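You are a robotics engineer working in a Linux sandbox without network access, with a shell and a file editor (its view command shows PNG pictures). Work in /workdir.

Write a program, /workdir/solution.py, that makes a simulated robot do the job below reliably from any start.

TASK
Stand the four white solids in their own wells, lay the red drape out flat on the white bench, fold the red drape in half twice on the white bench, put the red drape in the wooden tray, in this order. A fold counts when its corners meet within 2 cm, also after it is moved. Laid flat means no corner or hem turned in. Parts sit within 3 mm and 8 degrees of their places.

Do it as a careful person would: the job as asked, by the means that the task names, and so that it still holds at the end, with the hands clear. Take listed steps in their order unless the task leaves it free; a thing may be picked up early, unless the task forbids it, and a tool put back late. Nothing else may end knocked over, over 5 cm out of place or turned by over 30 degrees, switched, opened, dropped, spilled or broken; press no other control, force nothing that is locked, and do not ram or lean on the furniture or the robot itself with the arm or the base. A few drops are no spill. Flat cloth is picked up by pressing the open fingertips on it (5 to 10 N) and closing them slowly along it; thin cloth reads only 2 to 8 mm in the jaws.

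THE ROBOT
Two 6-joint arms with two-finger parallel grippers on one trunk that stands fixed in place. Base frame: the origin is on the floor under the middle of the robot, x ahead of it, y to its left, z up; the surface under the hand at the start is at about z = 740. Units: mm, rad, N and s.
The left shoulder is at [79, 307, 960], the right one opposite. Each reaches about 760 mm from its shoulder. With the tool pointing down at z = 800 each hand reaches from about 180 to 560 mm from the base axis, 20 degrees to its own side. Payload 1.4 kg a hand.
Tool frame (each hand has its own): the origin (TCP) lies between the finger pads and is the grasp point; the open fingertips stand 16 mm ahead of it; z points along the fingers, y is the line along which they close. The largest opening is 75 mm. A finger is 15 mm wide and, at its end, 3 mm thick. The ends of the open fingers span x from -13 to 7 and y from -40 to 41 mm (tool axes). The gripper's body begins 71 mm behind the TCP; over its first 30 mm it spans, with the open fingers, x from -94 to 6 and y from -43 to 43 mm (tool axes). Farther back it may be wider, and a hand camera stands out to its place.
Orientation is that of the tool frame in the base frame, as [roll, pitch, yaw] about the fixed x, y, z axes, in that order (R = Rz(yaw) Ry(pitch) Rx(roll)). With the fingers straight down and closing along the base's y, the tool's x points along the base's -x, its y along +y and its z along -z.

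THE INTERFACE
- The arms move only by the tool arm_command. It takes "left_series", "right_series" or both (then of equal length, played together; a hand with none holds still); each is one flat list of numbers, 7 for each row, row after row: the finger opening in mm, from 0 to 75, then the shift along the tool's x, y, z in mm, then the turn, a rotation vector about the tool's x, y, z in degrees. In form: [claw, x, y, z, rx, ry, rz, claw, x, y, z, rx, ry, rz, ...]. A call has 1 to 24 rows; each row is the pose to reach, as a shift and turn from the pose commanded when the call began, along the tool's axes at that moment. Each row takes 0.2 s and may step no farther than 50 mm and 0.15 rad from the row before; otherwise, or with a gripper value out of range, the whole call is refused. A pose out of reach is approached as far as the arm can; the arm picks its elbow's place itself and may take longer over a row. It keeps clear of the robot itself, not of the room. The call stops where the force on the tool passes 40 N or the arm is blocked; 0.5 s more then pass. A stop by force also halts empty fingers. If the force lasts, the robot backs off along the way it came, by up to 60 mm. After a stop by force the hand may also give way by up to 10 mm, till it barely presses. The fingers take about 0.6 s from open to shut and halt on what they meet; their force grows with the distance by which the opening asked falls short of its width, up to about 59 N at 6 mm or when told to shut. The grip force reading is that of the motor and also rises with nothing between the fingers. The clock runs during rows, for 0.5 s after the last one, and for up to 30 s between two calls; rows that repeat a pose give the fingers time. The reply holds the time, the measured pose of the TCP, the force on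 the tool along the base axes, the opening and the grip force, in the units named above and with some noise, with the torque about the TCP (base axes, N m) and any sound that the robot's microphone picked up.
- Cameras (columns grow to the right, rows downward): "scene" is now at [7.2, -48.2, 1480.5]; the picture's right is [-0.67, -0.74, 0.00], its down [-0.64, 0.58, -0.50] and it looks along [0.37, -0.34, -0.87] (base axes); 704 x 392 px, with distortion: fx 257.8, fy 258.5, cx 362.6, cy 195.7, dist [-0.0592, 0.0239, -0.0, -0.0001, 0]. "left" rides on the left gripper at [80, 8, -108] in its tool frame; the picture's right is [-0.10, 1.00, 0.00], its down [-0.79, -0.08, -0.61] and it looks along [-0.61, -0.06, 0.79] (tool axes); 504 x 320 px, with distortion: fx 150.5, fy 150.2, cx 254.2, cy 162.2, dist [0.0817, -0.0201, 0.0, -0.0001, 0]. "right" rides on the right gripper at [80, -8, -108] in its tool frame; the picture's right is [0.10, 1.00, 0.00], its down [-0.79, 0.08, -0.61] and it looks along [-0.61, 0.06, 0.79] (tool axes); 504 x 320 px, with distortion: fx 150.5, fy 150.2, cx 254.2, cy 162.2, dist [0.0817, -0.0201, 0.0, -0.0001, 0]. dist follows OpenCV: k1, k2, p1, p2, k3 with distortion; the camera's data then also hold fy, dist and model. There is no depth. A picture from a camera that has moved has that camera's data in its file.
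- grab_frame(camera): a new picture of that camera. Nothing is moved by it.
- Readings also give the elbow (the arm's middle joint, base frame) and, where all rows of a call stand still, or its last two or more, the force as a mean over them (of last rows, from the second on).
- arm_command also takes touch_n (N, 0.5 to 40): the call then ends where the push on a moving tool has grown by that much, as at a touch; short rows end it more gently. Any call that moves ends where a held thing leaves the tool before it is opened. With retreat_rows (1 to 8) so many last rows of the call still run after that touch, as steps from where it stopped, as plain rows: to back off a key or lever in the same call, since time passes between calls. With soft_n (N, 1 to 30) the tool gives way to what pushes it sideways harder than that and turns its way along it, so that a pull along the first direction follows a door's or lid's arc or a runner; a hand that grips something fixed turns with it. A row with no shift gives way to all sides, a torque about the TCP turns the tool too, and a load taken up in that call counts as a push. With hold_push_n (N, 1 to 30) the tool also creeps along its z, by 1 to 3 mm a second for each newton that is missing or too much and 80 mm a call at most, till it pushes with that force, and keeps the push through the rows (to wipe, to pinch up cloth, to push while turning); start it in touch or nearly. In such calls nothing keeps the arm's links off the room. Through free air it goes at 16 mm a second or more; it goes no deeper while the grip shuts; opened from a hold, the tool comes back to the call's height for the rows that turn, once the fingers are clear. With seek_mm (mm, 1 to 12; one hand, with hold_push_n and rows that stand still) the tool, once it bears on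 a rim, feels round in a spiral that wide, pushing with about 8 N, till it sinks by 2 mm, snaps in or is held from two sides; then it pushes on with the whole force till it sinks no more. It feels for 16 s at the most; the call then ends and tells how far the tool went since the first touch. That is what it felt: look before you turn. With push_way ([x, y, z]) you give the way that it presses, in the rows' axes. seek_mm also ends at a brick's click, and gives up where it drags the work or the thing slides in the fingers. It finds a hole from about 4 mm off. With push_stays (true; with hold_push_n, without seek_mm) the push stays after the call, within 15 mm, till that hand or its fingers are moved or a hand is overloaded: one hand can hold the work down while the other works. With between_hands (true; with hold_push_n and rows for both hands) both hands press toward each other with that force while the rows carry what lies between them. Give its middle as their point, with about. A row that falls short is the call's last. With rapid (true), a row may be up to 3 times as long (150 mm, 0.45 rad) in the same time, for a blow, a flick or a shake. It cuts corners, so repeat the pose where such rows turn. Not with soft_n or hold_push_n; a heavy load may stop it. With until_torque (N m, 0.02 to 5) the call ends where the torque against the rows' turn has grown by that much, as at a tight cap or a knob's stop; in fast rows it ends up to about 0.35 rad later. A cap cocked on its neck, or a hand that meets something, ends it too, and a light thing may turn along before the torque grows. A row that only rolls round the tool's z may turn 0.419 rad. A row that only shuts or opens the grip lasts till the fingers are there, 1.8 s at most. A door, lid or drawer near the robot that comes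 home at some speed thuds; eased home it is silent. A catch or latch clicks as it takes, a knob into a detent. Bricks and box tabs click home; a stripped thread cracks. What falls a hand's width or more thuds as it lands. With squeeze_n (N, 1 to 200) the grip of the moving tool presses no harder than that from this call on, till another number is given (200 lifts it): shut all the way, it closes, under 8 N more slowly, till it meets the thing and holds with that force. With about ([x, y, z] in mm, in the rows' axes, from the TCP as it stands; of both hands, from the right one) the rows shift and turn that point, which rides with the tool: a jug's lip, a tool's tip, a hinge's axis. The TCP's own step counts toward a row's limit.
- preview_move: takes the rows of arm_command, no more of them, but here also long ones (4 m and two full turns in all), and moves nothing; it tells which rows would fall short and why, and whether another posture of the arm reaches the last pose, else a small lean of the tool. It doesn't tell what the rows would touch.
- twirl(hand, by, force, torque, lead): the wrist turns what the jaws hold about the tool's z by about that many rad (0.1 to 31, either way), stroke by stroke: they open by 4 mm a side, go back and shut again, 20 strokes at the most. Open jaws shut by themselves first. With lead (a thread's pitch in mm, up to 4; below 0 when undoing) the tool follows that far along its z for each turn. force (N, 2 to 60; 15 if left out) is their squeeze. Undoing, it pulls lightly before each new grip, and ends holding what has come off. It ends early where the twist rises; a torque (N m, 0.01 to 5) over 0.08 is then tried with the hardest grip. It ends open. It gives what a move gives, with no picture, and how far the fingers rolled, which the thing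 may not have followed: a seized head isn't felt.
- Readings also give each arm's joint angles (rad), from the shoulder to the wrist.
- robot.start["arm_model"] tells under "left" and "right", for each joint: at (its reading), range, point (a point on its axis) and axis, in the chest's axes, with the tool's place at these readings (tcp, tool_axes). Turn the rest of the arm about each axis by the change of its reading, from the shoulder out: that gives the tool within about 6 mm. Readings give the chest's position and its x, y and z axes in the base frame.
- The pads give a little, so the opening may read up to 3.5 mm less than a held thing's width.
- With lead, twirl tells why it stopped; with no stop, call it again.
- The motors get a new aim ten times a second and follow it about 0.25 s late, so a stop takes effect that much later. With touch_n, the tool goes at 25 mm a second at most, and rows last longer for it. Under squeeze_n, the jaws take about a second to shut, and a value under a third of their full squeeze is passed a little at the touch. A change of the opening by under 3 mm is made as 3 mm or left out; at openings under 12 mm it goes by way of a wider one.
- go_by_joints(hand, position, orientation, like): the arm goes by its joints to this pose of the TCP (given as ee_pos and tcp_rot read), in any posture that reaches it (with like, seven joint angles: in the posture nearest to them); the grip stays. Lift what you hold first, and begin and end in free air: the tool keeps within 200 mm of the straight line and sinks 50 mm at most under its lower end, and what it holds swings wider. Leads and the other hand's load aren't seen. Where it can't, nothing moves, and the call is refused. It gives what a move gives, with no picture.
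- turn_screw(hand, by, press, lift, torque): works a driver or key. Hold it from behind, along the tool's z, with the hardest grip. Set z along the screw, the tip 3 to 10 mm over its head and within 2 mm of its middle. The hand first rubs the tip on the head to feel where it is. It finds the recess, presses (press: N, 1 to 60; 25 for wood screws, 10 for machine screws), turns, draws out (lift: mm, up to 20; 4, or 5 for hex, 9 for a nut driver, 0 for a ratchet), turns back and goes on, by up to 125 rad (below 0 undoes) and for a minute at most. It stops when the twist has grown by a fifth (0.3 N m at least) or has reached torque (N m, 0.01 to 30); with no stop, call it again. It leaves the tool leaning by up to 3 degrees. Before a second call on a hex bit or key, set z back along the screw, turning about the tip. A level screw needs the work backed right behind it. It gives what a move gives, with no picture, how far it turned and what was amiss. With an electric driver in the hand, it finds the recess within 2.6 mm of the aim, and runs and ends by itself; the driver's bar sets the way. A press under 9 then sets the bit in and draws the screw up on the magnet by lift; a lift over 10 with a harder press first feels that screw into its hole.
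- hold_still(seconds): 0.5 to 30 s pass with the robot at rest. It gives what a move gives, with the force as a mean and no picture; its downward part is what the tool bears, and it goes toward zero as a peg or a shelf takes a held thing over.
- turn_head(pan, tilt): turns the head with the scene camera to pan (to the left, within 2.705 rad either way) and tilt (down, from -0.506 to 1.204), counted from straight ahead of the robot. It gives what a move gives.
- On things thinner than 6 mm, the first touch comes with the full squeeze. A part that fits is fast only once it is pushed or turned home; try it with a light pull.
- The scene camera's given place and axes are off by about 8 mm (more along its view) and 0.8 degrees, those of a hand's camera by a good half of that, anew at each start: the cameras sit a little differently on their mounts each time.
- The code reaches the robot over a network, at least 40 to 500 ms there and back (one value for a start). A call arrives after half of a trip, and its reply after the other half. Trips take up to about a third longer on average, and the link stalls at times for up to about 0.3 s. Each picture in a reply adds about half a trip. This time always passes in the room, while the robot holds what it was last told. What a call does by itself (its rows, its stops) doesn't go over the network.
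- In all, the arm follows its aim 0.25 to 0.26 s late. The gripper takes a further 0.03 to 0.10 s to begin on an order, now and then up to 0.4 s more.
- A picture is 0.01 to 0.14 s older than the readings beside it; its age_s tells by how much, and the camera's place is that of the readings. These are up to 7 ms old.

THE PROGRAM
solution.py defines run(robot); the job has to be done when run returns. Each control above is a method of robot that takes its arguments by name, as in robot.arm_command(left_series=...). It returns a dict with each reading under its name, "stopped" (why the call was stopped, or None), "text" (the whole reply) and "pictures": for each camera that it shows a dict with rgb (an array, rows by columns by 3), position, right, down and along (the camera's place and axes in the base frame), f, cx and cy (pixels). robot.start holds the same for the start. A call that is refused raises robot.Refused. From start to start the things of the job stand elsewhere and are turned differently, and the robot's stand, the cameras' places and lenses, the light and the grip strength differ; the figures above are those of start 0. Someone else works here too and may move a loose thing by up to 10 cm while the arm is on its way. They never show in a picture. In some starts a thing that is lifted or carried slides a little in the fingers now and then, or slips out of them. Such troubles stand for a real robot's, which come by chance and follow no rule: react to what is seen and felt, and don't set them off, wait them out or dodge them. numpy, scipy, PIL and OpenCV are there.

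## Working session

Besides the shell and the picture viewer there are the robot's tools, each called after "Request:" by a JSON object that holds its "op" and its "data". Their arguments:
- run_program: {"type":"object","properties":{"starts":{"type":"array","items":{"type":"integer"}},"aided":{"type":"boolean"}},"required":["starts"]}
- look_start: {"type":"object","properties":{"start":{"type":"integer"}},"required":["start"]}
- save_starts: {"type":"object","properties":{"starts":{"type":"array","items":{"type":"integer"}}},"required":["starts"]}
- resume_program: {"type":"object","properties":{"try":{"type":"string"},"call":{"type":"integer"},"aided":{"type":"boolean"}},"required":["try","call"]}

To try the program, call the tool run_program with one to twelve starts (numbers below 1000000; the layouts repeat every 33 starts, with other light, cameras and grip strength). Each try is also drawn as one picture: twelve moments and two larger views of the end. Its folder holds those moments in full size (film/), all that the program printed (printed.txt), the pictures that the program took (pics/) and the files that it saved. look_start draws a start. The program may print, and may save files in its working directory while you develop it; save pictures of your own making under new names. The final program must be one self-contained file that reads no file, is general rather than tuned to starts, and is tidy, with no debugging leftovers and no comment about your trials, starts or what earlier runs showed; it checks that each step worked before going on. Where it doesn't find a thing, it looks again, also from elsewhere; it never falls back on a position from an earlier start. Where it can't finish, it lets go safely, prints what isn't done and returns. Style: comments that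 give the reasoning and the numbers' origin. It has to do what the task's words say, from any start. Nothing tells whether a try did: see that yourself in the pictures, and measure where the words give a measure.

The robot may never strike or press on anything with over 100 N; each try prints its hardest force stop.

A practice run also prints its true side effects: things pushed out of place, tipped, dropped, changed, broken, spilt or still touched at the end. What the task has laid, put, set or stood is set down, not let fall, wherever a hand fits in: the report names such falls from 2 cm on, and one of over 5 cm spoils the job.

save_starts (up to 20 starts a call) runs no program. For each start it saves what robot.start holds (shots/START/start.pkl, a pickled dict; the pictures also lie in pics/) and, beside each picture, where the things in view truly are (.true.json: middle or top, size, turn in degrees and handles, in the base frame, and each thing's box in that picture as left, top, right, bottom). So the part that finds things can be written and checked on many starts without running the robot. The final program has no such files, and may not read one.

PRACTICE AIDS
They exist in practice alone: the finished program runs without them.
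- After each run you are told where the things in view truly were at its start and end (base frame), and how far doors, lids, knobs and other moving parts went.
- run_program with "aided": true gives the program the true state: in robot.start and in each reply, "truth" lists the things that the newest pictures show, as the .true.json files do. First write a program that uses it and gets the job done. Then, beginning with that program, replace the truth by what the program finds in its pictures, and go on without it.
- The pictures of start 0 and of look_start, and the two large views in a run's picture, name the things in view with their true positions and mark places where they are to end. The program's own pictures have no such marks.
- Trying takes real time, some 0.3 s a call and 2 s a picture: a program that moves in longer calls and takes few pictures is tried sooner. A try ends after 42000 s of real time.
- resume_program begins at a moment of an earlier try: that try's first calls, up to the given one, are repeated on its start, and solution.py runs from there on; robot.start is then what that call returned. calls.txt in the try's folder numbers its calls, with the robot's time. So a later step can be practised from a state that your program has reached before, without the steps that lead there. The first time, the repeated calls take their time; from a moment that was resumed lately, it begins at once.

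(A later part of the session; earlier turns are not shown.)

```bash
cd /workdir; cat src/80_spread.py
```

```text
# ------------------------------------------------------- spreading the drape

ROUNDS = 45  # of laying and stroking together
BLUNT = 10.0  # blur alone rounds a corner off by up to so much
CORNER = 0.3
HANG = DRAPE - 28          # how much of the drape hangs from a pinched edge
PLEATED_HANG = DRAPE - 48  # and from a pleated hem


def near_hem(sheet):
    """The left and the right end of the side of a prism that faces the robot."""
    return sheet.place(sheet.corners[1:3])


def is_whole(quad):
    """The cloth is springy, so whatever is turned in takes 20 mm or more from the outline."""
    return quad.outline.area > 0.945 * DRAPE ** 2 and quad.lengths.min() > DRAPE - 22 and quad.blunt.max() < BLUNT


def is_flat(quad):
    return is_whole(quad) and quad.waves.max() < 14 and abs(quad.out[0] @ quad.out[1] + quad.out[2] @ quad.out[3]) < 0.15


def is_hem(quad, side):
    return abs(quad.lengths[side] - DRAPE) < 45 and quad.waves[side] < 25


class Spreading:
    """The second step: from a heap to a flat square.

    Two tips of the outline are lifted, pulled apart and drawn over the bench, till a whole
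    hem trails out. Then the drape is lifted by that hem and laid again.
    """

    def __init__(self, hands):
        self.cell, self.hands, self.site = hands.cell, hands, None
        self.by_hem = 0      # how often on end it has been laid by a hem
        self.last_held = []  # where the hands let go
        self.missed = []     # where they have got no hold since then
        self.stroked = []    # and the corners over which they have stroked

    def run(self):
        cell, hands = self.cell, self.hands
        for _ in range(ROUNDS):
            view, site = cell.glance(), self.site
            self.site = clear_site(cell, site)
            quad = Quad(Outline(view if self.site is site else cell.glance()), self.site.yaw)
            drape("spread"); keep(cell, site=(self.site.p, self.site.R), by_hem=self.by_hem); show(quad.outline.view, [], "spread", [quad.outline.points])  # dev
            if _ == ROUNDS - 1 and not is_flat(quad): break  # dev
            try:
                if False and self.smooth(quad):
                    continue
                if is_flat(quad):
                    return
                grips, turn, by_hem = self.choose(quad)
                self.missed += [grip.pinch.inner for grip in grips]
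                self.take(grips, quad.outline)
                self.stroked, self.by_hem = [], by_hem * (self.by_hem + 1)
                if by_hem:
                    self.lay_by_hem()
                elif len(grips) == 2:
                    self.lay(turn)
                else:
                    self.trail(*grips)
                self.missed = []
                self.last_held = [at_height(fingertips(grip.arm.goal), BENCH_Z) for grip in grips] * (len(grips) == 2)
            except Failed as trouble:
                print(f"Taking the drape anew: {trouble}.")
                hands.give_up(self.site)
        raise Failed("the drape would not lie flat")

    def smooth(self, quad):
        """Stroke out the corners of the near or the far hem that are turned in; tells whether that was done."""
        hands, spread = self.hands, quad.outline.area > 0.85 * DRAPE ** 2
        for side, corners in ((1, (1, 2)), (3, (0, 3)))[:1 + spread]:
            choices = {arm: corner_partings(quad.corners[k], -unit(quad.out[k] + quad.out[k - 1]), quad.blunt[k])
                       for arm, k in zip(self.cell.arms, corners)
                       # Once it is spread, even a slight curl is pressed out, as it would count in the folds.
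                       if self.stroked.count(k) < 2 and (BLUNT if k in self.stroked or not spread else 4) < quad.blunt[k] < 45}
            if choices and is_hem(quad, side):
                self.stroked += [k for arm, k in zip(self.cell.arms, corners) if arm in choices]
                grips = len(choices) == 2 and hands.pair(*choices.values()) or [
                    grip for arm, pinches in choices.items() for grip in hands.grips(arm, pinches)][:1]
                if grips:
                    hands.iron(grips, 16, IRONING, quad.outline)
                    return True
        return False

    def landing(self):
        """Where the ends of a hem are set down: on the site's near side, or as little beyond as both hands need."""
        places = (near_hem(self.site) + shift * self.site.R[:, 0] for shift in range(0, 61, 10))
        return next((ends for ends in places if self.hands.pair(*self.hands.toes(ends))), near_hem(self.site))

    def promise(self, tip):
        """A factor that makes a tip the less worth trying, the more often it has been tried in vain."""
        return 0.3 ** sum(norm(tip.p - p) < 60 for p in self.missed)

    def pairs(self, outline):
        """Pairs of tips, anticlockwise, by how likely they are to be the ends of one hem."""
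        pairs = []
        for a, b in itertools.permutations(outline.tips(), 2):
            span, way = norm(b.p - a.p), unit(b.p - a.p)
            edge = outline.run(a.index, (b.index - a.index) % len(outline.points) * OUTLINE_STEP)
            bulge = np.cross(edge - a.p, way)[:, 2]
            straight = 1 / (1 + (bulge.max() / 20) ** 2 + (bulge.min() / 40) ** 2)
            merit = (a.cornerness + 0.2) * (b.cornerness + 0.2) * straight * min(span / DRAPE, 2 - span / DRAPE) ** 2
            # The same grips would only give the same shape again.
            if self.last_held and cdist([a.p, b.p], self.last_held).min(1).max() < 70:
                merit *= 0.1 + 0.5 * a.cornerness * b.cornerness
            merit *= self.promise(a) * self.promise(b)
            if span > 170 and len(edge) < 0.55 * len(outline.points):
                pairs.append((merit * self.cell.chance.uniform(0.7, 1), a, b))
        return sorted(pairs, key=first, reverse=True)

    def turn(self, left, right):
        """The turn that lines two places up with the site."""
        return wrap(self.site.yaw + np.pi / 2 - heading(left - right))

    def tip_grips(self, left, right, across):
        return self.hands.pair(*((corner_pleats if CORNER < tip.cornerness else tip_pinches)(tip.p, tip.hems, across)
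                                 for tip in (left, right)))

    def choose(self, quad):
        """The grips for the next lay, the turn that lines them up with the site, and whether they hold a hem."""
        for grips, turn, by_hem in self.choices(quad):
            if grips and abs(turn) < 1.9:
                return grips, turn, by_hem
        raise Failed("no part of the drape is within reach")

    def choices(self, quad):
        hands, outline, pairs = self.hands, quad.outline, self.pairs(quad.outline)[:12]
        if outline.area < 0.38 * DRAPE ** 2 and len(self.missed) < 4 and not self.last_held:
            # A gathered square keeps its hems round the outside, so the heap's front is about one hem.
            back, leftward = self.cell.bench.R.T[:2]
            a, b = outline.end(leftward - back), outline.end(-leftward - 0.2 * back)
            a.cornerness, b.cornerness = 1.0, 0.0
            yield self.tip_grips(a, b, back), self.turn(a.p, b.p), False
        if self.by_hem < 2:
            for _, a, b in pairs:
                lack = abs(norm(b.p - a.p) - DRAPE + 8)
                if min(a.cornerness, b.cornerness) * self.promise(a) > (0.02 if lack < 25 else CORNER if lack < 130 else 1):
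                    pleats = [diagonal_pleat(tip.p, hems if lack < 25 else tip.hems)
                              for tip, hems in zip((a, b), hem_ways(a.p, b.p))]
                    yield hands.hem_pair(pleats, self.landing()), self.turn(a.p, b.p), True
        best = 0.0, None, 0.0
        for merit, a, b in pairs:
            across = np.cross(UP, unit(b.p - a.p))
            for left, right in ((a, b), (b, a)):
                turn = self.turn(left.p, right.p)
                grips = merit > best[0] and abs(turn) < 1.9 and self.tip_grips(left, right, across)
                if grips:
                    # Fingers that close along the lifted edge curl the hems beside it.
                    share = np.prod([0.3 + 0.7 * (grip.pinch.way @ across) ** 4 for grip in grips])
                    print("  pair %.3f %.2f" % (merit, share), [(t.p[:2].round().tolist(), round(float(t.cornerness), 2), is_corner(t.p)) for t in (left, right)])  # dev
                    best = max(best, (merit * share * (1 - 0.15 * turn ** 2), grips, turn), key=first)
        yield *best[1:], False
        for tip in sorted(outline.tips(), reverse=True,
                          key=lambda tip: self.promise(tip) * (tip.cornerness + self.cell.chance.uniform(0, 0.5))):
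            yield hands.grips(self.cell.nearest_arm(tip.p), tip_pinches(tip.p, tip.hems, np.zeros(3)))[:1], 0.0, False

    def take(self, grips, outline):
        """Pinch; a hand that gets nothing tries again farther in, as a raised tip looks farther out than it is."""
        hands = self.hands
        hands.approach(grips, outline)
        hands.pinch(grips)
        for grip in grips:
            if grip.arm.width < EMPTY:
                deeper = type(grip.pinch)(grip.pinch.inner + 15 * grip.pinch.way, grip.pinch.way)
                hands.pinch([Grip(grip.arm, deeper, grip.yaw, grip.lean)])
                if grip.arm.width < EMPTY:
                    raise Moved("the fingers got no cloth")

    def lay(self, turn):
        """Lift the drape clear, pull it taut and draw it away over the bench, so that its free corners come to lie near."""
        cell, hands, site = self.cell, self.hands, self.site
        hands.raise_both(120, rest=0)
        hands.carry(hands.abreast(site, hands.span, (-40, HANG + 45)), rz(turn), step=35)
        span = hands.stretch(560)
        hands.carry(hands.abreast(site, span, (-190, HANG + 22)), rest=4)
        hands.carry(hands.abreast(site, min(span, DRAPE), (-130, HANG - 20), (115, 45), (130, 25)), step=28)
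        hands.release(site.R[:, 0])

    def lay_by_hem(self):
        """The same toward the robot, so that it lands with the same face up and the pleats can be opened again."""
        hands, site = self.hands, self.site
        grips = hands.landing(self.landing())
        # The cloth hangs flat from fingers that close square to it and point along its diagonals.
        hanging = {grip.arm: tilted(side * site.R[:, 1], 45) @ rz(side * np.pi / 4) @ grip.R
                   for grip, side in zip(grips, (1, -1))}
        hands.raise_both(120, rest=0)
        hands.carry(hands.abreast(site, hands.span, (40, PLEATED_HANG + 45)), hands.turns_to(hanging), step=35)
        span = hands.stretch(520)
        hands.carry(hands.abreast(site, span, (self.run_up(span), PLEATED_HANG + 22)), rest=4)
        trace(self.cell, "hang", site, False)  # dev
        hands.set_down(grips, span)

    def run_up(self, span):
        """How far out on the site a hem can be held up; the longer the way back, the tauter the drape lands."""
        cell, site = self.cell, self.site
        for x in range(310, 210, -20):
            sheet = site.at(site.place((x - HALF) * level(0)))
            corners = sheet.place(sheet.corners)
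            room = min(cell.edge_gap(corners).min(), cell.wall_gap(corners, 0) - 30, room_round(sheet, [cell.holder]))
            print("   run up", x, "room %.0f" % room)  # dev
            if room > 0 and self.hands.can_hold(self.hands.abreast(site, span, (x, PLEATED_HANG + 22))):
                return x
        return 210

    def trail(self, grip):
        """With one hand, string the drape out across the site, where both hands get at it."""
        side = -SIDE[grip.arm.hand]
        way = self.site.place(np.array([[0, -60 * side, HANG], [0, 170 * side, 20]]))
        self.hands.carry({grip.arm: [fingertips(grip.arm.goal) + 200 * UP, *way]}, step=20)
        self.hands.release(side * self.site.R[:, 1])
```

```bash
cd /workdir; cat src/75_hands.py
```

```text
# -------------------------------------------------------- handling the drape

FINGERTIP = np.array([0.0, 0.0, TIP])
TIP_HALF = 7.0  # half the length of a fingertip's end
PRESS = 7.0  # N
IRONING = 10.0  # N; with less, the joints' friction lets one finger lift off as they open
EMPTY = 0.6  # shut fingers read 0 mm, with one layer between them 1.4 mm or more


class Pinch:
    """Where the two fingertips come down: the inner one on the cloth, where it stays, and the
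    outer one on the bench beside it, from where it shoves the edge against the other."""

    span = 58.0
    tipped = 0.033  # rad; the outer finger stands 2 mm lower, so that no edge gets under it
    drift = 0.5     # the share of the span by which the hand moves as it shuts
    rise = 0.0      # the height of the point midway between the fingertips

    def __init__(self, inner, way, merit=0.0, span=None):
        self.inner, self.way, self.merit, self.span = at_height(inner, BENCH_Z), way, merit, span or self.span
        self.p, self.outer = self.inner - self.span / 2 * way, self.inner - self.span * way
        self.yaw = heading(way) + np.pi / 2


class Pleat(Pinch):
    """A pinch with both fingertips on the cloth.

    The cloth keeps the crease of a pinch, so that an edge stays turned in after it.
    A pleat, though, can be drawn flat again by the fingers that made it.
    """

    span, tipped = 56.0, 0.0
    drift = 0.35   # a hand that is ahead of its fingers rocks onto the inner one
    margin = 16.0  # from the hems to the outer fingertip, which may land 8 mm off
    depth = span + margin


class CornerPleat(Pleat):
    """A short pleat, for a corner that juts out of a heap by little."""

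    span, margin = 48.0, 10.0


class DiagonalPleat(Pleat):
    """A pleat across a corner; two of them are opened by pulling the corners apart."""

    span, margin = 58.0, 28.0


class Toe(DiagonalPleat):
    """The fingers of such a pleat when it is open again; only the outer one bears on the cloth."""

    tipped, drift = 0.12, 0.0
    rise = DiagonalPleat.span / 2 * np.sin(tipped)


class Parting(Pleat):
    """Fingertips that have opened on the cloth; the inner one pins it, and the outer one draws it taut."""

    span, tipped, drift = 68.0, -0.01, 0.5


class MiddlePleat(Pleat):
    """A pleat that both fingers gather alike, so that its ridge forms midway."""

    span, drift = 50.0, 0.0


class Scoop(Pinch):
    """Slanted fingers, of which the outer one slides under an edge that stands up, 2 mm over the bench."""

    span, tipped = 40.0, 0.55
    rise = 2 + span / 2 * np.sin(tipped)


class TrayParting(Parting):
    """The same on the folded drape in the tray."""

    tipped, rise = 0.0, 7.0


class Dab(Pinch):
    """Shut fingertips that only press on the cloth."""

    span, tipped = 0.0, 0.0


class Spread(Dab):
    """Open fingertips that only press on the cloth."""

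    span = 74.0


def diagonal_pleat(corner, hems, kind=DiagonalPleat):
    """A pleat whose crest cuts a corner off, given the ways of the two hems from there."""
    way = unit(hems[0] + hems[1])
    return kind(corner + (kind.margin + kind.span) * way, way)


def hem_ways(left, right):
    """The ways of the two hems from either end of a third, as seen from outside the cloth."""
    along = unit(right - left)
    return [(way, np.cross(UP, along)) for way in (along, -along)]


def middle_pleats(left, right, margins=(Pleat.margin, Pleat.margin), kind=MiddlePleat):
    """Pleats at both ends of a line along which the drape is to be lifted."""
    along = unit(right - left)
    away = np.cross(UP, along)
    return [kind(end + margin * way + kind.span / 2 * away, away)
            for end, way, margin in zip((left, right), (along, -along), margins)]


SKEWS = np.radians(np.arange(-45, 46, 15))
BITE = 30.0


def tip_pinches(point, hems, across):
    """Ways to pinch a tip of the cloth; it hangs best from fingers that close across the lifted edge."""
    middle = unit(hems[0] + hems[1])
    # From here on the cloth is wide enough for a fingertip that is a few millimetres off.
    base = point + min(14 / norm(np.cross(middle, hems[0])), 30) * middle
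    return [Pinch(base + BITE * way, way, 0.2 * way @ across) for way in (rz(skew) @ middle for skew in SKEWS)]


def corner_pleats(point, hems, across):
    """Ways to pleat a true corner, so far from its tip that the cloth's weight opens the crease again."""
    lifted, side = sorted(hems, key=lambda hem: hem @ across)
    outer = point + Pleat.margin * lifted + CornerPleat.margin * side
    return [CornerPleat(outer + CornerPleat.span * way, way, way @ side - 0.6)
            for way in (unit(side + share * lifted) for share in (0.0, 0.25, 0.55, 1.0))]


def corner_partings(corner, inward, blunt):
    """Ways to stroke out a corner of which so much is turned in; its tip lies twice as far in."""
    return [Parting(corner + 15 * abs(skew) * inward + max(66, 2 * blunt + 22) * rz(skew) @ inward, rz(skew) @ inward,
                    -0.3 * abs(skew)) for skew in SKEWS]


class Grip:
    """A way for an arm to stand on a pinch."""

    def __init__(self, arm, pinch, yaw, lean):
        self.arm, self.pinch, self.yaw, self.lean = arm, pinch, yaw, lean
        self.R = turn_matrix(pinch.tipped * np.cross(pinch.way, UP)) @ tool_turn(yaw, lean)
        self.facing = np.sign(self.R[:, 1] @ pinch.way)  # which of the fingers is the inner one
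        self.merit = pinch.merit - 0.3 * lean ** 2
        self.q = arm.joints(*self.pose())

    def turns_into(self, other):
        """Whether the hand gets from this grip to another with the same finger inside, by the short way round."""
        return (self.arm, self.facing) == (other.arm, other.facing) and abs(self.yaw - other.yaw) < 2.2

    def pose(self, height=0.0, shut=False):
        """The tool's pose with the lowest corners of its fingertips so high over the bench."""
        lowest = FINGERTIP - [TIP_HALF * np.clip(8 * self.R[2, 0], -1, 1), 0, 0]
        middle = self.pinch.p + shut * self.pinch.drift * self.pinch.span * self.pinch.way - self.R @ FINGERTIP
        return at_height(middle, BENCH_Z + self.pinch.rise + height - self.R[2] @ lowest), self.R


def resampled(points, count):
    """So many points at even steps along a broken line, its first point left out."""
    return spread_over(points, count, np.cumsum(np.append(0, norm(np.diff(points, axis=0)) + 1e-6)))


def give_way(wishes, tilts, obstacles=()):
    """Tilt hands about their fingertips ({arm: (place, turn)}) no more than reach, obstacles and each other demand.

    The search begins at tilts, a rotation vector for each hand. Gives the new
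    tilts, the joint angles by hand, and by how much the worst margin falls short.
    """
    def poses(x):
        turns = [turn_matrix(tilt) @ R for tilt, (_, R) in zip(x.reshape(-1, 3), wishes.values())]
        return {arm: (tip - R @ FINGERTIP, R) for R, (arm, (tip, _)) in zip(turns, wishes.items())}

    def joints(x):
        return {arm.hand: arm.joints(*pose) for arm, pose in poses(x).items()}

    def lacks(x):
        margins = [arm.leeways(*pose) - 0.1 for arm, pose in poses(x).items()]
        for p, R in poses(x).values():
            balls = OPEN_HAND[BEHIND_FINGERS]
            margins += [[(thing.gap(p + balls[:, :3] @ R.T) - balls[:, 3] - 12).min() / 100] for thing in obstacles]
        if len(wishes) == 2:
            margins.append([(arms_gap(**joints(x)) - ARMS_APART) / 150])
        return np.maximum(-np.concatenate(margins), 0)

    def residuals(x):
        # A twist about the vertical wrinkles the cloth more than a tilt does.
        return np.concatenate([x * np.tile([1, 1, 1.5], len(wishes)), 0.7 * (x - tilts), 15 * lacks(x)])

    if tilts.any() or lacks(tilts).any():
        tilts = least_squares(lambda x: residuals(x - 1), tilts + 1, diff_step=2e-3, ftol=1e-2, xtol=1e-3,
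                              x_scale=0.1, max_nfev=25).x.round(3) - 1
    return tilts, joints(tilts), lacks(tilts).max()


def tilted(toward, degrees):
    """The turn that takes the top of an upright hand that way."""
    return turn_matrix(np.radians(degrees) * np.cross(UP, toward))


def openings(grips):
    return {grip.arm: grip.pinch.span for grip in grips}


def fingertips(pose):
    return pose[0] + pose[1] @ FINGERTIP


class Hands:
    """Pinching, carrying and releasing cloth."""

    def __init__(self, cell):
        self.cell = cell
        self.held = {}     # the grip of each arm that holds cloth
        self.bearing = {}  # the turn that is wished for its hand
        self.tilt = {}     # and how that has given way

    def obstacles(self, tray):
        """What the hands must keep clear of; of the tray, only its walls."""
        walls = [TRAY_WALL.at(tray.place(136 * level(side)), tray.R @ rz(side)) for side in np.arange(4) * np.pi / 2]
        return walls + [thing for thing in self.cell.obstacles(but=SHEET) if thing is not self.cell.tray]

    def grips(self, arm, pinches, tray=None):
        """The grips of an arm on any of the pinches that are within its reach, the best first."""
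        grips, obstacles, balls = [], self.obstacles(tray or self.cell.tray), hand_balls(pinches[0].span)
        balls = balls[balls[:, 2] < 0]  # the fingertips are meant to touch the bench
        pinches = [pinch for pinch in pinches if min(
            thing.gap(np.linspace(pinch.outer, pinch.inner, 4) + 6 * UP).min() for thing in obstacles) > 15]
        for pinch, flip in itertools.product(pinches, (0, np.pi)):
            azimuth = heading(pinch.p - arm.shoulder)
            for lean in LEANS:
                grip = Grip(arm, pinch, azimuth + wrap(pinch.yaw + flip - azimuth), lean)
                ease = self.cell.ease(arm, *grip.pose(), balls, obstacles)
                grip.merit += min(ease, 0.45) - 0.03 * abs(grip.yaw - azimuth)
                grips += [grip] * bool(ease > 0.05)
        return sorted(grips, key=lambda grip: -grip.merit)

    def pair(self, for_left, for_right, suits=bool, tray=None):
        """The best grips of both hands, on their choices of pinches, that keep the arms apart, or None."""
        lefts = list(filter(suits, self.grips(self.cell.left, for_left, tray)))
        pairs = itertools.product(lefts, lefts and filter(suits, self.grips(self.cell.right, for_right, tray)))
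        for pair in sorted(pairs, key=lambda pair: -pair[0].merit - pair[1].merit)[:8000]:
            if (arms_gap(pair[0].q, pair[1].q) > ARMS_APART
                    and arms_gap(*(grip.arm.joints(*grip.pose(LIFT)) for grip in pair)) > ARMS_APART):
                return pair
        return None

    def toes(self, ends):
        """The fingers on the ends of a hem that has been set down."""
        return [[diagonal_pleat(end, hems, Toe)] for end, hems in zip(ends, hem_ways(*ends))]

    def hem_pair(self, pleats, goals):
        """Grips on the ends of a hem with which it can be set down again at goals, or None."""
        landings = [grip for arm, toes in zip(self.cell.arms, self.toes(goals)) for grip in self.grips(arm, toes)]
        return self.pair(*zip(pleats), lambda grip: any(grip.turns_into(landing) for landing in landings))

    def hover(self, grips):
        self.cell.travel_all({grip.arm: grip.pose(LIFT) for grip in grips}, claw=openings(grips), rest=0)
        self.cell.play({grip.arm: grip.arm.line(*grip.pose(40), 20) for grip in grips})

    def approach(self, grips, outline):
        """Bring the hands over their pinches, and see that the drape still lies as in outline."""
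        cell = self.cell
        self.hover(grips)
        views = [cell.look(grip.arm) for grip in grips]
        shares = [outline.agreement(view, grip.pinch.p) for grip, view in zip(grips, views)]
        for grip, view in zip(grips, views): print("   offset", outline.offset(view, grip.pinch.p)[:2]); show(view, [], "over", [outline.points[::3], [grip.pinch.inner, grip.pinch.outer]], 1)  # dev
        for grip, share in zip(grips, shares): print("   agreement %.2f" % share, grip.arm.hand, grip.pinch.inner[:2], np.degrees([grip.yaw, grip.lean]).round(), "%.2f" % grip.merit, type(grip.pinch).__name__)  # dev
        if min(shares) < 0.75:
            # Glare can hide the cloth's colour from a hand's camera, so the head has the last word.
            view = cell.glance()
            if min(outline.agreement(view, grip.pinch.p) for grip in grips) < 0.88:
                raise Moved("the drape no longer lies where it was seen")
            self.hover(grips)

    def press(self, grips, force):
        """Set the fingertips down and press them on."""
        cell, arms = self.cell, [grip.arm for grip in grips]
        cell.play({grip.arm: grip.arm.line(*grip.pose(30), 20, rows=3) for grip in grips}, claw=openings(grips))
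        cell.settle(arms, tries=2)
        # A push that begins in the air would swing the soft hand aside.
        cell.play({grip.arm: grip.arm.line(*grip.pose(-1), 5) for grip in grips}, rest=1)
        if any(arm.pose[0][2] > arm.goal[0][2] + 18 for arm in arms):
            raise Moved("a finger has landed on something")
        print("   touch", *[arm.pose[0] - arm.goal[0] for arm in arms])  # dev
        cell.play({grip.arm: grip.arm.line(*grip.pose(), rows=3) for grip in grips}, push=-force * UP)
        for grip in grips:
            self.bearing[grip.arm], self.tilt[grip.arm] = grip.R, np.zeros(3)

    def press_exactly(self, grips, force):
        """Press, and step again till the fingertips stand right along the line on which they close."""
        self.press(grips, force)
        aims = {grip: grip.pose()[0] for grip in grips}
        for _ in range(4):
            misses = {grip: (grip.pinch.p - fingertips(grip.arm.pose)) @ grip.pinch.way for grip in grips}
            print("   misses", np.array(list(misses.values())))  # dev
            off = [grip for grip in grips if abs(misses[grip]) > 3.5]
            if not off:
                return
            for grip in off:
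                aims[grip] += 0.6 * misses[grip] * grip.pinch.way
            self.cell.play({grip.arm: grip.arm.line(grip.arm.goal[0] + 14 * UP, rows=2) for grip in off}, rest=0)
            self.cell.play({grip.arm: grip.arm.line(aims[grip] + 8 * UP, rows=2) for grip in off}, rest=0)
            self.cell.play({grip.arm: grip.arm.line(aims[grip], rows=4) for grip in off}, push=-force * UP)

    def pinch(self, grips, rows=10):
        """Press the open fingertips down, close them slowly and lift them a little."""
        cell, arms = self.cell, [grip.arm for grip in grips]
        self.press(grips, PRESS)
        for arm in arms: print("   pressed", arm.hand, arm.pose[0] - arm.goal[0], arm.force)  # dev
        self.held.update({grip.arm: grip for grip in grips})
        cell.play({grip.arm: grip.arm.line(*grip.pose(shut=True), rows=rows) for grip in grips},
                  push=-PRESS * UP, claw=0.0)
        for arm in arms: print("   shut", arm.hand, arm.pose[0] - arm.goal[0], arm.force)  # dev
        cell.play({grip.arm: grip.arm.line(*grip.pose(15, shut=True), 7) for grip in grips})
        print("   widths", [arm.width for arm in arms], "call", SPY[0].calls)  # dev

    def scoop(self, grips, far):
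        """Set the fingers down, advance them so far and shut them."""
        cell, arms = self.cell, [grip.arm for grip in grips]
        cell.play({grip.arm: grip.arm.line(*grip.pose(25), 20, rows=2) for grip in grips}, claw=openings(grips))
        cell.settle(arms, tries=2)
        cell.play({grip.arm: grip.arm.line(*grip.pose(), 6) for grip in grips}, rest=0)
        cell.play({grip.arm: grip.arm.line(grip.arm.goal[0] + far * grip.pinch.way, step=6) for grip in grips})
        print("   scoop", *[g.arm.pose[0] - g.arm.goal[0] for g in grips]); trace(cell, "under", look=cell.right)  # dev
        cell.stay(arms, 6, claw=0.0)
        for grip in grips:
            self.held[grip.arm], self.bearing[grip.arm], self.tilt[grip.arm] = grip, grip.R, np.zeros(3)
        if any(arm.width < EMPTY for arm in arms):
            raise Moved("the fingers got no cloth")

    def take(self, grips, outline):
        self.approach(grips, outline)
        self.pinch(grips)
        if any(grip.arm.width < EMPTY for grip in grips):
            raise Moved("the fingers got no cloth")

    def carry(self, ways, turn=np.eye(3), step=25.0, **options):
        """Take the fingertips along broken lines ({arm: points}) while the hands turn by a matrix, or by one each.

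        Cloth doesn't mind a twist, so the hands give way as far as the arms need it.
        """
        lines = [[fingertips(arm.goal), *points] for arm, points in ways.items()]
        vectors = {arm: turn_vector(turn[arm] if isinstance(turn, dict) else turn) for arm in ways}
        count = int(max(*150 * norm(list(vectors.values())),
                        *(norm(np.diff(line, axis=0)).sum() for line in lines)) / step) + 1
        tilts, rows = np.concatenate([self.tilt[arm] for arm in ways]), []
        worst = 0  # dev
        for t, *places in zip(np.arange(1, count + 1) / count, *(resampled(line, count) for line in lines)):
            near = [thing for thing in self.cell.obstacles(but=SHEET) if thing.gap(np.array(places)).min() < 180]
            tilts, joints, lack = give_way({arm: (p, turn_matrix(t * vectors[arm]) @ self.bearing[arm])
                                            for arm, p in zip(ways, places)}, tilts, near)
            worst = max(worst, lack)  # dev
            if lack > 0.2:
                print("   lack %.2f" % lack, places, np.degrees(tilts).round())  # dev
                raise Failed("the hands cannot carry the drape that way")
            rows.append(joints)
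        if worst > 0.02 or abs(tilts).max() > 0.5: print("   lack %.2f" % worst, np.degrees(tilts).round())  # dev
        for arm, tilt in zip(ways, tilts.reshape(-1, 3)):
            self.tilt[arm], self.bearing[arm] = tilt, turn_matrix(vectors[arm]) @ self.bearing[arm]
        self.cell.play({arm: [row[arm.hand] for row in rows] for arm in ways}, **options)
        if any(arm.claw == 0 and arm.width < EMPTY for arm in self.held):
            raise Failed("the drape has slipped from the fingers")

    def can_hold(self, ways):
        """Whether the hands, borne as they are, get to the ends of these ways."""
        tilts = np.concatenate([self.tilt[arm] for arm in ways])
        tilts, _, lack = give_way({arm: (way[-1], self.bearing[arm]) for arm, way in ways.items()}, tilts)
        return lack < 0.03 and norm(tilts.reshape(-1, 3)).max() < 1.4

    def slide_plan(self, start, end, turn):
        """The best grips at both ends of a slide, during which the hand turns."""
        plans = []
        for arm, way in itertools.product(self.cell.arms, np.arange(4) * np.pi / 4):
            ends = [self.grips(arm, [Spread(p + Spread.span / 2 * level(yaw), level(yaw))])
                    for p, yaw in ((start, way), (end, way + turn))]
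            plans += [(a.merit + b.merit, a, b) for a, b in itertools.product(*ends) if abs(b.yaw - a.yaw - turn) < 1]
        if not plans:
            raise Failed("no hand can slide the folded drape there")
        return max(plans, key=first)[1:]

    def slide(self, outline, start, end, turn):
        """Press two spread fingertips on the folded drape and take it along the bench."""
        start, end = self.slide_plan(start, end, turn)
        self.approach([start], outline)
        self.press([start], 4)
        count = int(max(norm(end.pinch.p - start.pinch.p) / 12, abs(end.yaw - start.yaw) / 0.08)) + 2
        knots = spread_over([(grip.yaw, grip.lean, *grip.pinch.p) for grip in (start, end)], count)
        rows = [Grip(start.arm, Dab(p, level(yaw + np.pi / 2)), yaw, lean).q for yaw, lean, *p in knots]
        self.cell.play({start.arm: rows}, push=-3 * UP)
        print("   slid", start.arm.pose[0] - start.arm.goal[0], start.arm.force, np.degrees(turn_vector(start.arm.pose[1] @ start.arm.goal[1].T)))  # dev
        self.cell.move(start.arm, start.arm.goal[0] + LIFT * UP, step=12, rest=0)

    @property
    def span(self):
        """How far the fingertips of the two hands are apart."""
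        return norm(fingertips(self.cell.left.pose) - fingertips(self.cell.right.pose))

    def raise_both(self, height, rest=2):
        self.carry({arm: [fingertips(arm.goal) + height * UP] for arm in self.cell.arms}, step=16, rest=rest)

    def iron(self, ends, span, force, outline):
        """Press the fingertips down so far apart, and open them to the grips ends."""
        cell = self.cell
        grips = [Grip(end.arm, type(end.pinch)(end.pinch.inner, end.pinch.way, span=span), end.yaw, end.lean) for end in ends]
        self.approach(grips, outline)
        self.press(grips, force)
        cell.play({end.arm: end.arm.line(end.pose()[0], rows=10) for end in ends}, push=-force * UP, claw=Parting.span)
        print("   ironed", *[(g.arm.pose[0] - g.arm.goal[0], g.arm.force, "tilt %.1f" % np.degrees(g.facing * g.arm.pose[1][2, 1])) for g in ends])  # dev
        cell.play({end.arm: end.arm.line(end.pose(LIFT)[0], step=15) for end in ends}, rest=0)

    def abreast(self, frame, span, *stations):
        """Ways for both hands, span apart, through stations (x, z) of a frame."""
        return {arm: [frame.place(np.array([x, side * span / 2, z])) for x, z in stations]
                for arm, side in zip(self.cell.arms, (1, -1))}

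    def landing(self, ends):
        """The grips in which the hands that hold a hem leave its ends at these places."""
        grips = self.pair(*self.toes(ends), lambda grip: self.held[grip.arm].turns_into(grip))
        if not grips:
            raise Failed("the hem cannot be set down there")
        return grips

    def turns_to(self, bearings):
        return {arm: R @ self.bearing[arm].T for arm, R in bearings.items()}

    def set_down(self, grips, span):
        """Bring the pleated corners down from the far side, press on their flaps and draw them apart.

        The fingers land pointing outward while they close in a little, which splays the flaps out.
        """
        cell, inner = self.cell, np.array([grip.pinch.inner for grip in grips])
        along = unit(inner[0] - inner[1])
        frame = SHEET.at(inner.mean(0), rz(heading(along) - np.pi / 2))
        splayed = {grip.arm: tilted(grip.pinch.way, 35) @ grip.R for grip in grips}
        self.carry(self.abreast(frame, span, (62, 52)), self.turns_to(splayed), step=20, rest=0)
        self.carry(self.abreast(frame, span, (42, 34)), step=12, rest=0)
        self.carry(self.abreast(frame, span - 20, (40, 8)), step=8, rest=0)
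        self.held, outward = {}, dict(zip(cell.arms, (along, -along)))
        pushes = {grip.arm: -PRESS * (UP + 0.4 * grip.pinch.way) for grip in grips}

        def slide(apart, station, **options):
            places = self.abreast(frame, apart, station)
            return {grip.arm: grip.arm.line(places[grip.arm][0] - grip.R @ FINGERTIP, grip.R, **options) for grip in grips}

        cell.play(slide(span - 20, (36, -1), step=25))
        cell.stay(cell.arms, 2, push=-PRESS * UP, rest=0)
        trace(cell, "set", frame, False)  # dev
        cell.play(slide(span, (0, -1), step=9), push=pushes, rest=0)
        cell.play(slide(span + 14, (-20, Toe.rise - 1), rows=9), Toe.span, pushes, rest=0)
        trace(cell, "opened", frame, False)  # dev
        was = norm(cell.left.pose[0] - cell.right.pose[0])  # dev
        cell.play({arm: arm.line(arm.goal[0] + 8 * way, rows=3) for arm, way in outward.items()},
                  push={arm: PRESS * (0.5 * way - UP) for arm, way in outward.items()})
        print("   tauten %.0f" % (norm(cell.left.pose[0] - cell.right.pose[0]) - was), *[(arm.pose[0] - arm.goal[0], arm.force) for arm in cell.arms])  # dev
        cell.play({arm: arm.line(arm.goal[0] - 4 * way, rows=2) for arm, way in outward.items()}, push=-3 * UP, rest=0)
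        cell.play({arm: arm.line(arm.goal[0] + LIFT * UP, step=15) for arm in cell.arms}, rest=0)

    def release(self, toward, opening=50.0, comb=()):
        """Open toward one side only, so that the finger that bears on the cloth doesn't drag it, and rise.

        The pinched hem stands up between the fingers and would topple back. To comb it flat,
        the fingertips first pass points that are given from where they are, with heights over the bench.
        """
        opened, ways, middle = {}, {}, np.mean([arm.goal[0] for arm in self.held], 0)
        for arm in self.held:
            p, R = arm.goal
            out = opening / 2 * R[:, 1] * np.sign(R[:, 1] @ (toward + 0.5 * unit(p - middle)))
            opened[arm] = [fingertips(arm.goal) + out + 2 * max(0.0, -out[2]) * UP]
            foot = at_height(opened[arm][0], BENCH_Z + abs(out[2]) + TIP_HALF * abs(R[2, 0]))
            ways[arm] = opened[arm] + [foot + point for point in comb]
        self.carry(opened, step=6, claw=opening)
        self.carry({arm: way + [way[-1] + LIFT * UP] for arm, way in ways.items()}, step=10 if len(comb) else 20)
        self.held = {}

    def give_up(self, site):
        """After a mishap: lower what is still held onto the site, and get the hands clear."""
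        cell = self.cell
        self.held = {arm: grip for arm, grip in self.held.items() if arm.claw == 0 and arm.width > EMPTY}
        idle = [arm for arm in cell.arms if arm not in self.held]
        try:
            if idle:
                cell.let_go(idle, Pinch.span)
                cell.park(idle)
            if self.held:
                tips = {arm: fingertips(arm.goal) for arm in self.held}
                middle = np.mean(list(tips.values()), 0)
                # Cloth that hangs is drawn out over the site; cloth that lies is left there.
                way = [at_height(middle, BENCH_Z + 20)]
                if middle[2] > CLEAR_Z:
                    way = site.place(np.array([[-60, 0, middle[2] - BENCH_Z], [130, 0, 20]]))
                self.carry({arm: tip - middle + np.array(way) for arm, tip in tips.items()}, step=20)
                self.release(site.R[:, 0])
        except Failed as trouble:
            print(f"Letting go where the hands are: {trouble}.")
            for arm in cell.arms:
                arm.claw = Pinch.span
            cell.back_off(cell.arms)
            self.held = {}

    def stretch(self, most):
        """Draw the hands apart till the cloth between them is taut; gives their distance."""
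        left, right = arms = self.cell.arms
        while True:
            ends = [fingertips(arm.goal) for arm in arms]
            asked, span = norm(ends[0] - ends[1]), self.span
            if asked - span > 14 or asked > most:
                print("   stretch %.0f %.0f" % (asked, span))  # dev
                return span
            out = 12 * unit(ends[0] - ends[1])
            self.carry({left: [ends[0] + out], right: [ends[1] - out]})
```

```bash
cd /workdir; cat src/85_fold.py src/88_stow.py src/90_job.py
```

```text
# --------------------------------------------------------- folding the drape

HALF = DRAPE / 2
STRIP = Prism("drape", 4, HALF, 0.1, length=DRAPE)
TURNED_STRIP = Prism("drape", 4, DRAPE, 0.1, length=HALF)
PACKET = Prism("drape", 4, HALF, 0.1)  # its x axis points away from the last fold
DABS = 125.0  # from the middle of the once folded drape to the fingertips that slide it
MARGIN = 23
LAY = [([(135, 186), (55, 152), (-42, 42), (-62, 20), (-105, 20)], 45)]
GATHER = (36.0, 13.0), (20.0, 5.0)


def crowding(cell, sheet, tray):
    """A cost for the room that a sheet lacks."""
    corners = sheet.place(sheet.corners)
    lacks = [ROOM - room_round(sheet, [cell.holder]), ROOM / 2 - room_round(sheet, [cell.board]),
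             ROOM - room_round(sheet, [tray]), ROOM - cell.edge_gap(corners).min(), 205 - corners[:, 0].min()]
    return np.square(np.maximum(lacks, 0) / 8).sum()


def side_middles(sheet):
    return sheet.p + np.outer((1, -1), sheet.depths[0] * sheet.R[:, 1])


class Folding:
    """The third step: two folds.

    Each time, both hands lift the middle line. The halves fall together by their weight, and
    are drawn onto the bench as one. The corners are never pinched, so they stay flat.
    """

    def __init__(self, hands, site):
        self.cell, self.hands, self.site = hands.cell, hands, site

    def quad(self, yaw):
        return Quad(Outline(self.cell.glance()), yaw)

    def halve(self, yaw, goal, hang):
        """Lift the middle line, which lies across yaw, and lay the halves down with their free edge along goal's x."""
        cell, hands = self.cell, self.hands
        span = norm(fingertips(cell.left.goal) - fingertips(cell.right.goal))
        hands.raise_both(120, rest=0)
        hands.carry(hands.abreast(goal, span, (150, hang + 28)), rz(goal.yaw - yaw), step=20)
        span = hands.stretch(span + 30)
        cell.stay(cell.arms, 3)
        trace(cell, "hang", goal); keep(cell, site=(self.site.p, self.site.R), yaw=goal.yaw, goal=(goal.p, goal.R), span=span, hands=[(hands.bearing[a], hands.tilt[a]) for a in cell.arms])  # dev
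        return self.lay(goal, span, hang)

    def lay(self, goal, span, hang):
        cell, hands = self.cell, self.hands
        # The descent begins shallow, so that a corner that hangs ahead is brushed back, not run over.
        for stations, tilt in LAY:
            hands.carry(hands.abreast(goal, span, *stations), tilted(-goal.R[:, 0], tilt), step=16)
            if len(LAY) > 1: trace(cell, "lay", goal, cell.right)  # dev
        hands.release(-goal.R[:, 0], 24, np.outer((-20, -45), goal.R[:, 0]) + 12 * UP)
        quad = self.quad(goal.yaw)
        show(quad.outline.view, [], "folded"); trace(cell, "folded", goal, False); keep(cell, site=(self.site.p, self.site.R), yaw=goal.yaw)  # dev
        return quad

    def first(self):
        cell, quad = self.cell, self.quad(self.site.yaw)
        strips = [STRIP.at([x, self.site.p[1] + y, BENCH_Z], self.site.R)
                  for x, y in itertools.product(range(410, 451, 10), range(-100, 101, 10))]
        goal = min(strips, key=lambda strip: (
            crowding(cell, strip, cell.tray) + (strip.p[1] / 200) ** 2 + (strip.p[0] - 420) ** 2 / 900))
        self.halve(self.gather(quad, Pleat.margin), goal, HALF - 22)

    def turned_places(self, quad):
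        """Where both hands get at the middle of the once folded drape side by side, the best first."""
        def cost(sheet):
            halfway = sheet.at((sheet.p + quad.p) / 2, rz((sheet.yaw + heading(quad.out[0])) / 2))
            return (sum(crowding(self.cell, place, self.cell.tray) for place in (sheet, halfway))
                    + np.square([norm(sheet.p - quad.p) / 80, (sheet.yaw - 0.5) / 0.25, max(0, sheet.p[1] - 40) / 70]).sum())

        places = [TURNED_STRIP.at([x, quad.p[1] + y, BENCH_Z], rz(np.radians(yaw))) for x, y, yaw in itertools.product(
            range(380, 461, 20), range(-120, 121, 20), range(0, 46, 5))]
        for sheet in sorted(places, key=cost)[:200]:
            # It comes to lie a little off its aim.
            if all(self.hands.pair(*zip(middle_pleats(*side_middles(sheet.at(sheet.p + shift, rz(sheet.yaw + 0.1))))))
                   for shift in ([12, -12, 0], [12, 12, 0])):
                yield sheet

    def turn(self, quad, goal):
        """Press on both ends of the once folded drape and slide it round to goal."""
        cell, hands, yaw = self.cell, self.hands, heading(quad.middles[0] - quad.middles[2])
        grips = hands.pair(*([Dab(quad.p + side * DABS * level(yaw), level(way)) for way in np.arange(4) * np.pi / 4]
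                             for side in (1, -1)))
        if not grips:
            raise Failed("the hands cannot both reach the folded drape")
        hands.approach(grips, quad.outline)
        hands.press(grips, 3)
        # The hands part a little, lest they push up a ridge.
        hands.carry({arm: [at_height(quad.p + t * (goal.p - quad.p), BENCH_Z + 2)
                           + side * (DABS + 4 * t) * level(yaw + t * (goal.yaw - yaw)) for t in np.linspace(0, 1, 9)[1:]]
                     for arm, side in zip(cell.arms, (1, -1))}, rz(goal.yaw - yaw), step=12, push=-2 * UP)
        hands.raise_both(LIFT)

    def second(self):
        quad = self.quad(self.site.yaw)
        goal = next(self.turned_places(quad), None)
        if not goal:
            raise Failed("there is no room for the second fold")
        print("   turned", goal.p[:2], round(np.degrees(goal.yaw)))  # dev
        self.turn(quad, goal)
        keep(self.cell, site=(self.site.p, self.site.R), yaw=goal.yaw)  # dev
        return self.finish(goal.yaw)

    def gather(self, quad, margin):
        """Pleat the middle line of a quad; gives the yaw across it."""
        cell, hands = self.cell, self.hands
        grips = hands.pair(*zip(middle_pleats(*quad.middles[::2], (Pleat.margin, margin))))
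        if not grips:
            raise Failed("the middle of the drape is out of reach")
        way = grips[0].pinch.way
        trace(cell, "before", STRIP.at(at_height(quad.p, BENCH_Z), rz(heading(way))), False)  # dev
        hands.approach(grips, quad.outline)
        hands.press_exactly(grips, GATHER[0][1])
        for opening, force in GATHER:
            cell.stay(cell.arms, 3, push=-force * UP, claw=opening, rest=1)
        cell.play({arm: arm.line(arm.goal[0] + 1.5 * UP, rows=2) for arm in cell.arms})
        cell.stay(cell.arms, 2, claw=0.0)
        trace(cell, "shut", look=cell.right)  # dev
        hands.held = {grip.arm: grip for grip in grips}
        cell.play({grip.arm: grip.arm.line(*grip.pose(15), 7) for grip in grips})
        return heading(way)

    def finish(self, yaw):
        cell, quad = self.cell, self.quad(yaw)
        packets = [PACKET.at([x, y, BENCH_Z], rz(np.radians(turn)))
                   for x, y, turn in itertools.product(range(380, 421, 10), range(-240, 101, 20), range(0, 26, 5))]
        # Off to the right, the hands hold the drape more upright if it faces the robot.
        goal = min(packets, key=lambda packet: (
            sum(crowding(cell, packet.at(packet.place(x * level(0))), cell.tray) for x in (-30, 70))
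            + np.square([packet.p[1] / 100, (packet.p[0] - 380) / 25, (packet.yaw + packet.p[1] / 800) / 0.15]).sum()))
        print("   packet", goal.p[:2], round(np.degrees(goal.yaw)))  # dev
        self.halve(self.gather(quad, MARGIN), goal, HALF - 22)
        return goal.yaw
# --------------------------------------------------------- stowing the drape

BERTH = TRAY.across / 2 + 60 + HALF / 2  # from the tray's middle to the packet's; the slanted fingers need the 60 mm
TRAY_FLOOR = 5.0
OVER_RIM = 48.0  # the tray's rim is 28 mm high
DRAWN_TO = -66.0  # where the fingertips end on the tray's axis, when the packet is in its middle
SCOOPED = 30.0  # how far the lower fingers slide, from 17 mm before the packet's outline


def lip_grips(hands, ends, kind=Scoop, tray=None):
    """Grips on the two pleats by which the last fold was made, given the fold's ends; they still stand up as lips."""
    return hands.pair(*zip(middle_pleats(*ends, (Pleat.margin, MARGIN), kind)), tray=tray)


class Stowing:
    """The last step: both hands draw the packet by its last fold over the tray's rim.

    Hung up, it would fall apart, and drawn by one hand, its top layer creeps. The hands only work
    side by side toward the robot, so the packet is slid away and the tray is shifted in front of it.
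    """

    def __init__(self, hands, yaw):
        self.cell, self.hands, self.yaw = hands.cell, hands, yaw

    def quad(self, yaw):
        quad = Quad(Outline(self.cell.glance()), yaw)
        self.yaw = heading(quad.middles[3] - quad.middles[1])
        return quad

    def faced(self, tray, yaw):
        """The tray's frame on the bench, with the axis that is nearest to yaw as its x."""
        return tray.at(at_height(tray.p, BENCH_Z), rz(yaw + wrap(tray.yaw - yaw, np.pi / 2)))

    def is_workable(self, frame, tray):
        """Whether both hands get at the packet before a tray that stands so, and at the tray's near side."""
        stations = (BERTH - HALF / 2 + 12, 20, Scoop), (BERTH - HALF / 2 - 4, -20, Scoop), (DRAWN_TO + 10, 0, MiddlePleat)
        return all(lip_grips(self.hands, frame.place(np.array([[x, y + HALF / 2, 0], [x, y - HALF / 2, 0]])), kind, tray)
                   for x, y, kind in stations)

    def plan(self, start):
        """Where the tray and the holder are to stand, and where the packet is to lie."""
        cell, plans = self.cell, []
        for x, y, yaw in itertools.product(range(315, 391, 15), range(-400, 101, 25), np.radians(range(-20, 31, 5))):
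            turn = wrap(yaw - cell.tray.yaw, np.pi / 2)
            tray = cell.tray.at([x, y, cell.tray.p[2]], rz(turn) @ cell.tray.R)
            packet = PACKET.at(at_height(tray.p + BERTH * level(yaw), BENCH_Z), rz(yaw))
            reach = norm((near_hem(packet) - [arm.shoulder for arm in cell.arms])[:, :2]).max()
            cost = ((norm(tray.p - cell.tray.p) + norm(packet.p - start.p)) / 150 + abs(turn) / 0.5
                    + crowding(cell, packet, tray) + 3 * pinched(x - 310, 25) + 3 * pinched(LAY_REACH - reach, 70))
            plans += [(cost, tray, packet)] * bool(cost < np.inf)
        for _, tray, packet in sorted(plans, key=first):
            way = [packet.at(packet.p + t * (start.p - packet.p), rz(packet.yaw + t * (start.yaw - packet.yaw)))
                   for t in (0.0, 0.25, 0.5, 0.75)]
            cell.heap = cell.heap.at(at_height(packet.p, cell.heap.p[2]), packet.R)  # by the time the tray moves
            if (all(room_round(thing, way) > 10 for thing in (cell.tray, cell.board))
                    and cell.edge_gap(packet.place(packet.corners)).min() > 10 and can_slide(cell, cell.tray, tray)
                    and self.is_workable(self.faced(tray, packet.yaw), tray) and cell.shift_plan(cell.tray, tray)[0] > 0):
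                holder = nearest_place(cell, cell.holder, 120,
                                       lambda goal: room_round(goal, way) > ROOM / (1 + 2 * (goal is cell.holder)))
                if holder:
                    print("   berth", tray.p[:2], packet.p[:2], round(np.degrees(packet.yaw)), (holder.p - cell.holder.p)[:2])  # dev
                    return tray, holder, packet
        raise Failed("there is no room to draw the drape into the tray")

    def line_up(self, quad):
        cell, (tray, holder, packet) = self.cell, self.plan(PACKET.at(quad.p, rz(self.yaw)))
        cell.shift(cell.holder, holder)
        if norm(packet.p - quad.p) > 15 or abs(packet.yaw - self.yaw) > 0.1:
            self.hands.slide(quad.outline, quad.p, packet.p, packet.yaw - self.yaw)
            quad = self.quad(packet.yaw)
        if norm(packet.p - quad.p) < 30 and abs(packet.yaw - self.yaw) < 0.2:
            cell.shift(cell.tray, tray.at(tray.p + (quad.p - packet.p) * [1, 1, 0]))

    def pull(self, quad, frame):
        cell, hands = self.cell, self.hands
        grips = lip_grips(hands, quad.corners[1:3])
        if not grips:
            raise Failed("the folded drape is out of reach")
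        hands.approach(grips, quad.outline)
        trace(cell, "over", frame, cell.right)  # dev
        hands.scoop(grips, SCOOPED)
        trace(cell, "clasped", frame, cell.right)  # dev
        span, axis = norm(grips[0].pinch.p - grips[1].pinch.p), frame.R[:, 0]
        hands.carry({grip.arm: [grip.pinch.p + 5 * axis + 20 * UP, grip.pinch.p - 8 * axis + 38 * UP] for grip in grips}, step=10, rest=0)
        trace(cell, "lifted", frame, cell.right)  # dev
        hands.carry(hands.abreast(frame, span, (140, OVER_RIM), (DRAWN_TO + 40, OVER_RIM - 6), (DRAWN_TO, TRAY_FLOOR + 20)),
                    rz(frame.yaw - self.yaw), step=14)
        trace(cell, "drawn", frame, cell.right)  # dev
        self.yaw = frame.yaw
        hands.release(-axis, 26, [-14 * axis + 18 * UP])

    def iron(self, quad):
        """Pin the last fold with one fingertip of each hand, and stroke the top layer's slack out with the other."""
        ends = self.hands.pair(*([TrayParting(corner + 20 * unit(quad.middles[1] - corner) - 12 * quad.out[1], quad.out[1])]
                                 for corner in quad.corners[1:3]))
        if ends:
            # With half this force, the packet slides along.
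            self.hands.iron(ends, 20, 3.5, quad.outline)

    def run(self):
        cell = self.cell
        for _ in range(8):
            quad = self.quad(self.yaw)
            frame = self.faced(cell.tray, self.yaw)
            beyond = abs((quad.outline.points - frame.p) @ frame.R)[:, :2].max()
            ahead, aside, _ = (quad.p - frame.p) @ frame.R
            show(quad.outline.view, [cell.tray], "stow"); trace(cell, "stow", frame, False); print("   beyond %.0f ahead %.0f aside %.0f turn %.2f" % (beyond, ahead - BERTH, aside, self.yaw - frame.yaw)); keep(cell, site=(SHEET.p, SHEET.R), yaw=self.yaw)  # dev
            if beyond < 138:
                return self.iron(quad)
            if -15 < ahead - BERTH < 25 and abs(aside) < 25 and abs(self.yaw - frame.yaw) < 0.2:
                self.pull(quad, frame)
            else:
                self.line_up(quad)
        raise Failed("the drape would not lie within the tray")
# -------------------------------------------------------------------- the job

STEPS = ["stand the solids in their wells", "lay the drape out flat", "fold the drape twice",
         "put the drape in the tray"]
ATTEMPTS = 3


class Job:
    """The steps in their order, each begun again when it goes wrong."""

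    def __init__(self, robot):
        self.cell = Cell(robot)
        self.hands = Hands(self.cell)
        self.seating, self.spreading = Seating(self.cell), Spreading(self.hands)
        self.done = 0  # how many of the steps

    def persist(self, step):
        """Run a step, and again as long as it fails before it has disturbed the drape."""
        for _ in range(3):
            try:
                return step()
            except Moved as trouble:
                print(f"Looking again: {trouble}.")
                self.hands.give_up(self.spreading.site)
        raise Failed("the drape could not be gripped")

    def drape(self):
        for _ in range(ATTEMPTS):
            self.done = 1
            self.spreading.run()
            try:
                self.done, folding = 2, Folding(self.hands, self.spreading.site)
                sides("flat")  # dev
                self.persist(folding.first)
                sides("fold1")  # dev
                stowing = Stowing(self.hands, self.persist(folding.second))
                self.done = 3
                sides("fold2")  # dev
                self.persist(stowing.run)
                self.done = 4
                self.cell.glance(); sides("end")  # dev
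                return
            except Failed as trouble:
                print(f"Laying the drape out again: {trouble}.")
                self.hands.give_up(self.spreading.site)
        raise Failed("the drape did not come out right in any attempt")

    def work(self):
        self.cell.survey()
        self.seating.run()
        print("SEATED call", SPY[0].calls, "real %.0f" % (time.time() - T0)); keep(self.cell)  # dev
        self.drape()

    def free_hands(self):
        """After a step has been given up: let go of what is still held, and stand clear."""
        if any(arm.claw == 0 for arm in self.cell.arms):
            self.hands.give_up(self.spreading.site)
        self.cell.park(self.cell.arms)

    def put_back(self, thing):
        """Slide the tray or the holder back to where it stood."""
        cell, home = self.cell, self.cell.homes.get(thing and thing.name)
        if home:
            cell.glance()
            if norm(thing.p - home.p) > 30 or abs(wrap(thing.yaw - home.yaw)) > 0.3:
                cell.shift(thing, home)
                if thing is cell.holder and self.done:
                    self.seating.finish()

    def run(self):
        cell = self.cell
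        for part in (self.work, self.free_hands, lambda: self.put_back(cell.tray),
                     lambda: self.put_back(cell.holder), self.free_hands):
            try:
                part()
            except (Failed, cell.robot.Refused) as trouble:
                print(f"Giving this up: {trouble}.")
                print(traceback.format_exc())  # dev
        print("Not done: " + "; ".join(STEPS[self.done:]) + "." if self.done < len(STEPS) else "All steps are done.")


def run(robot):
    Job(robot).run()
```

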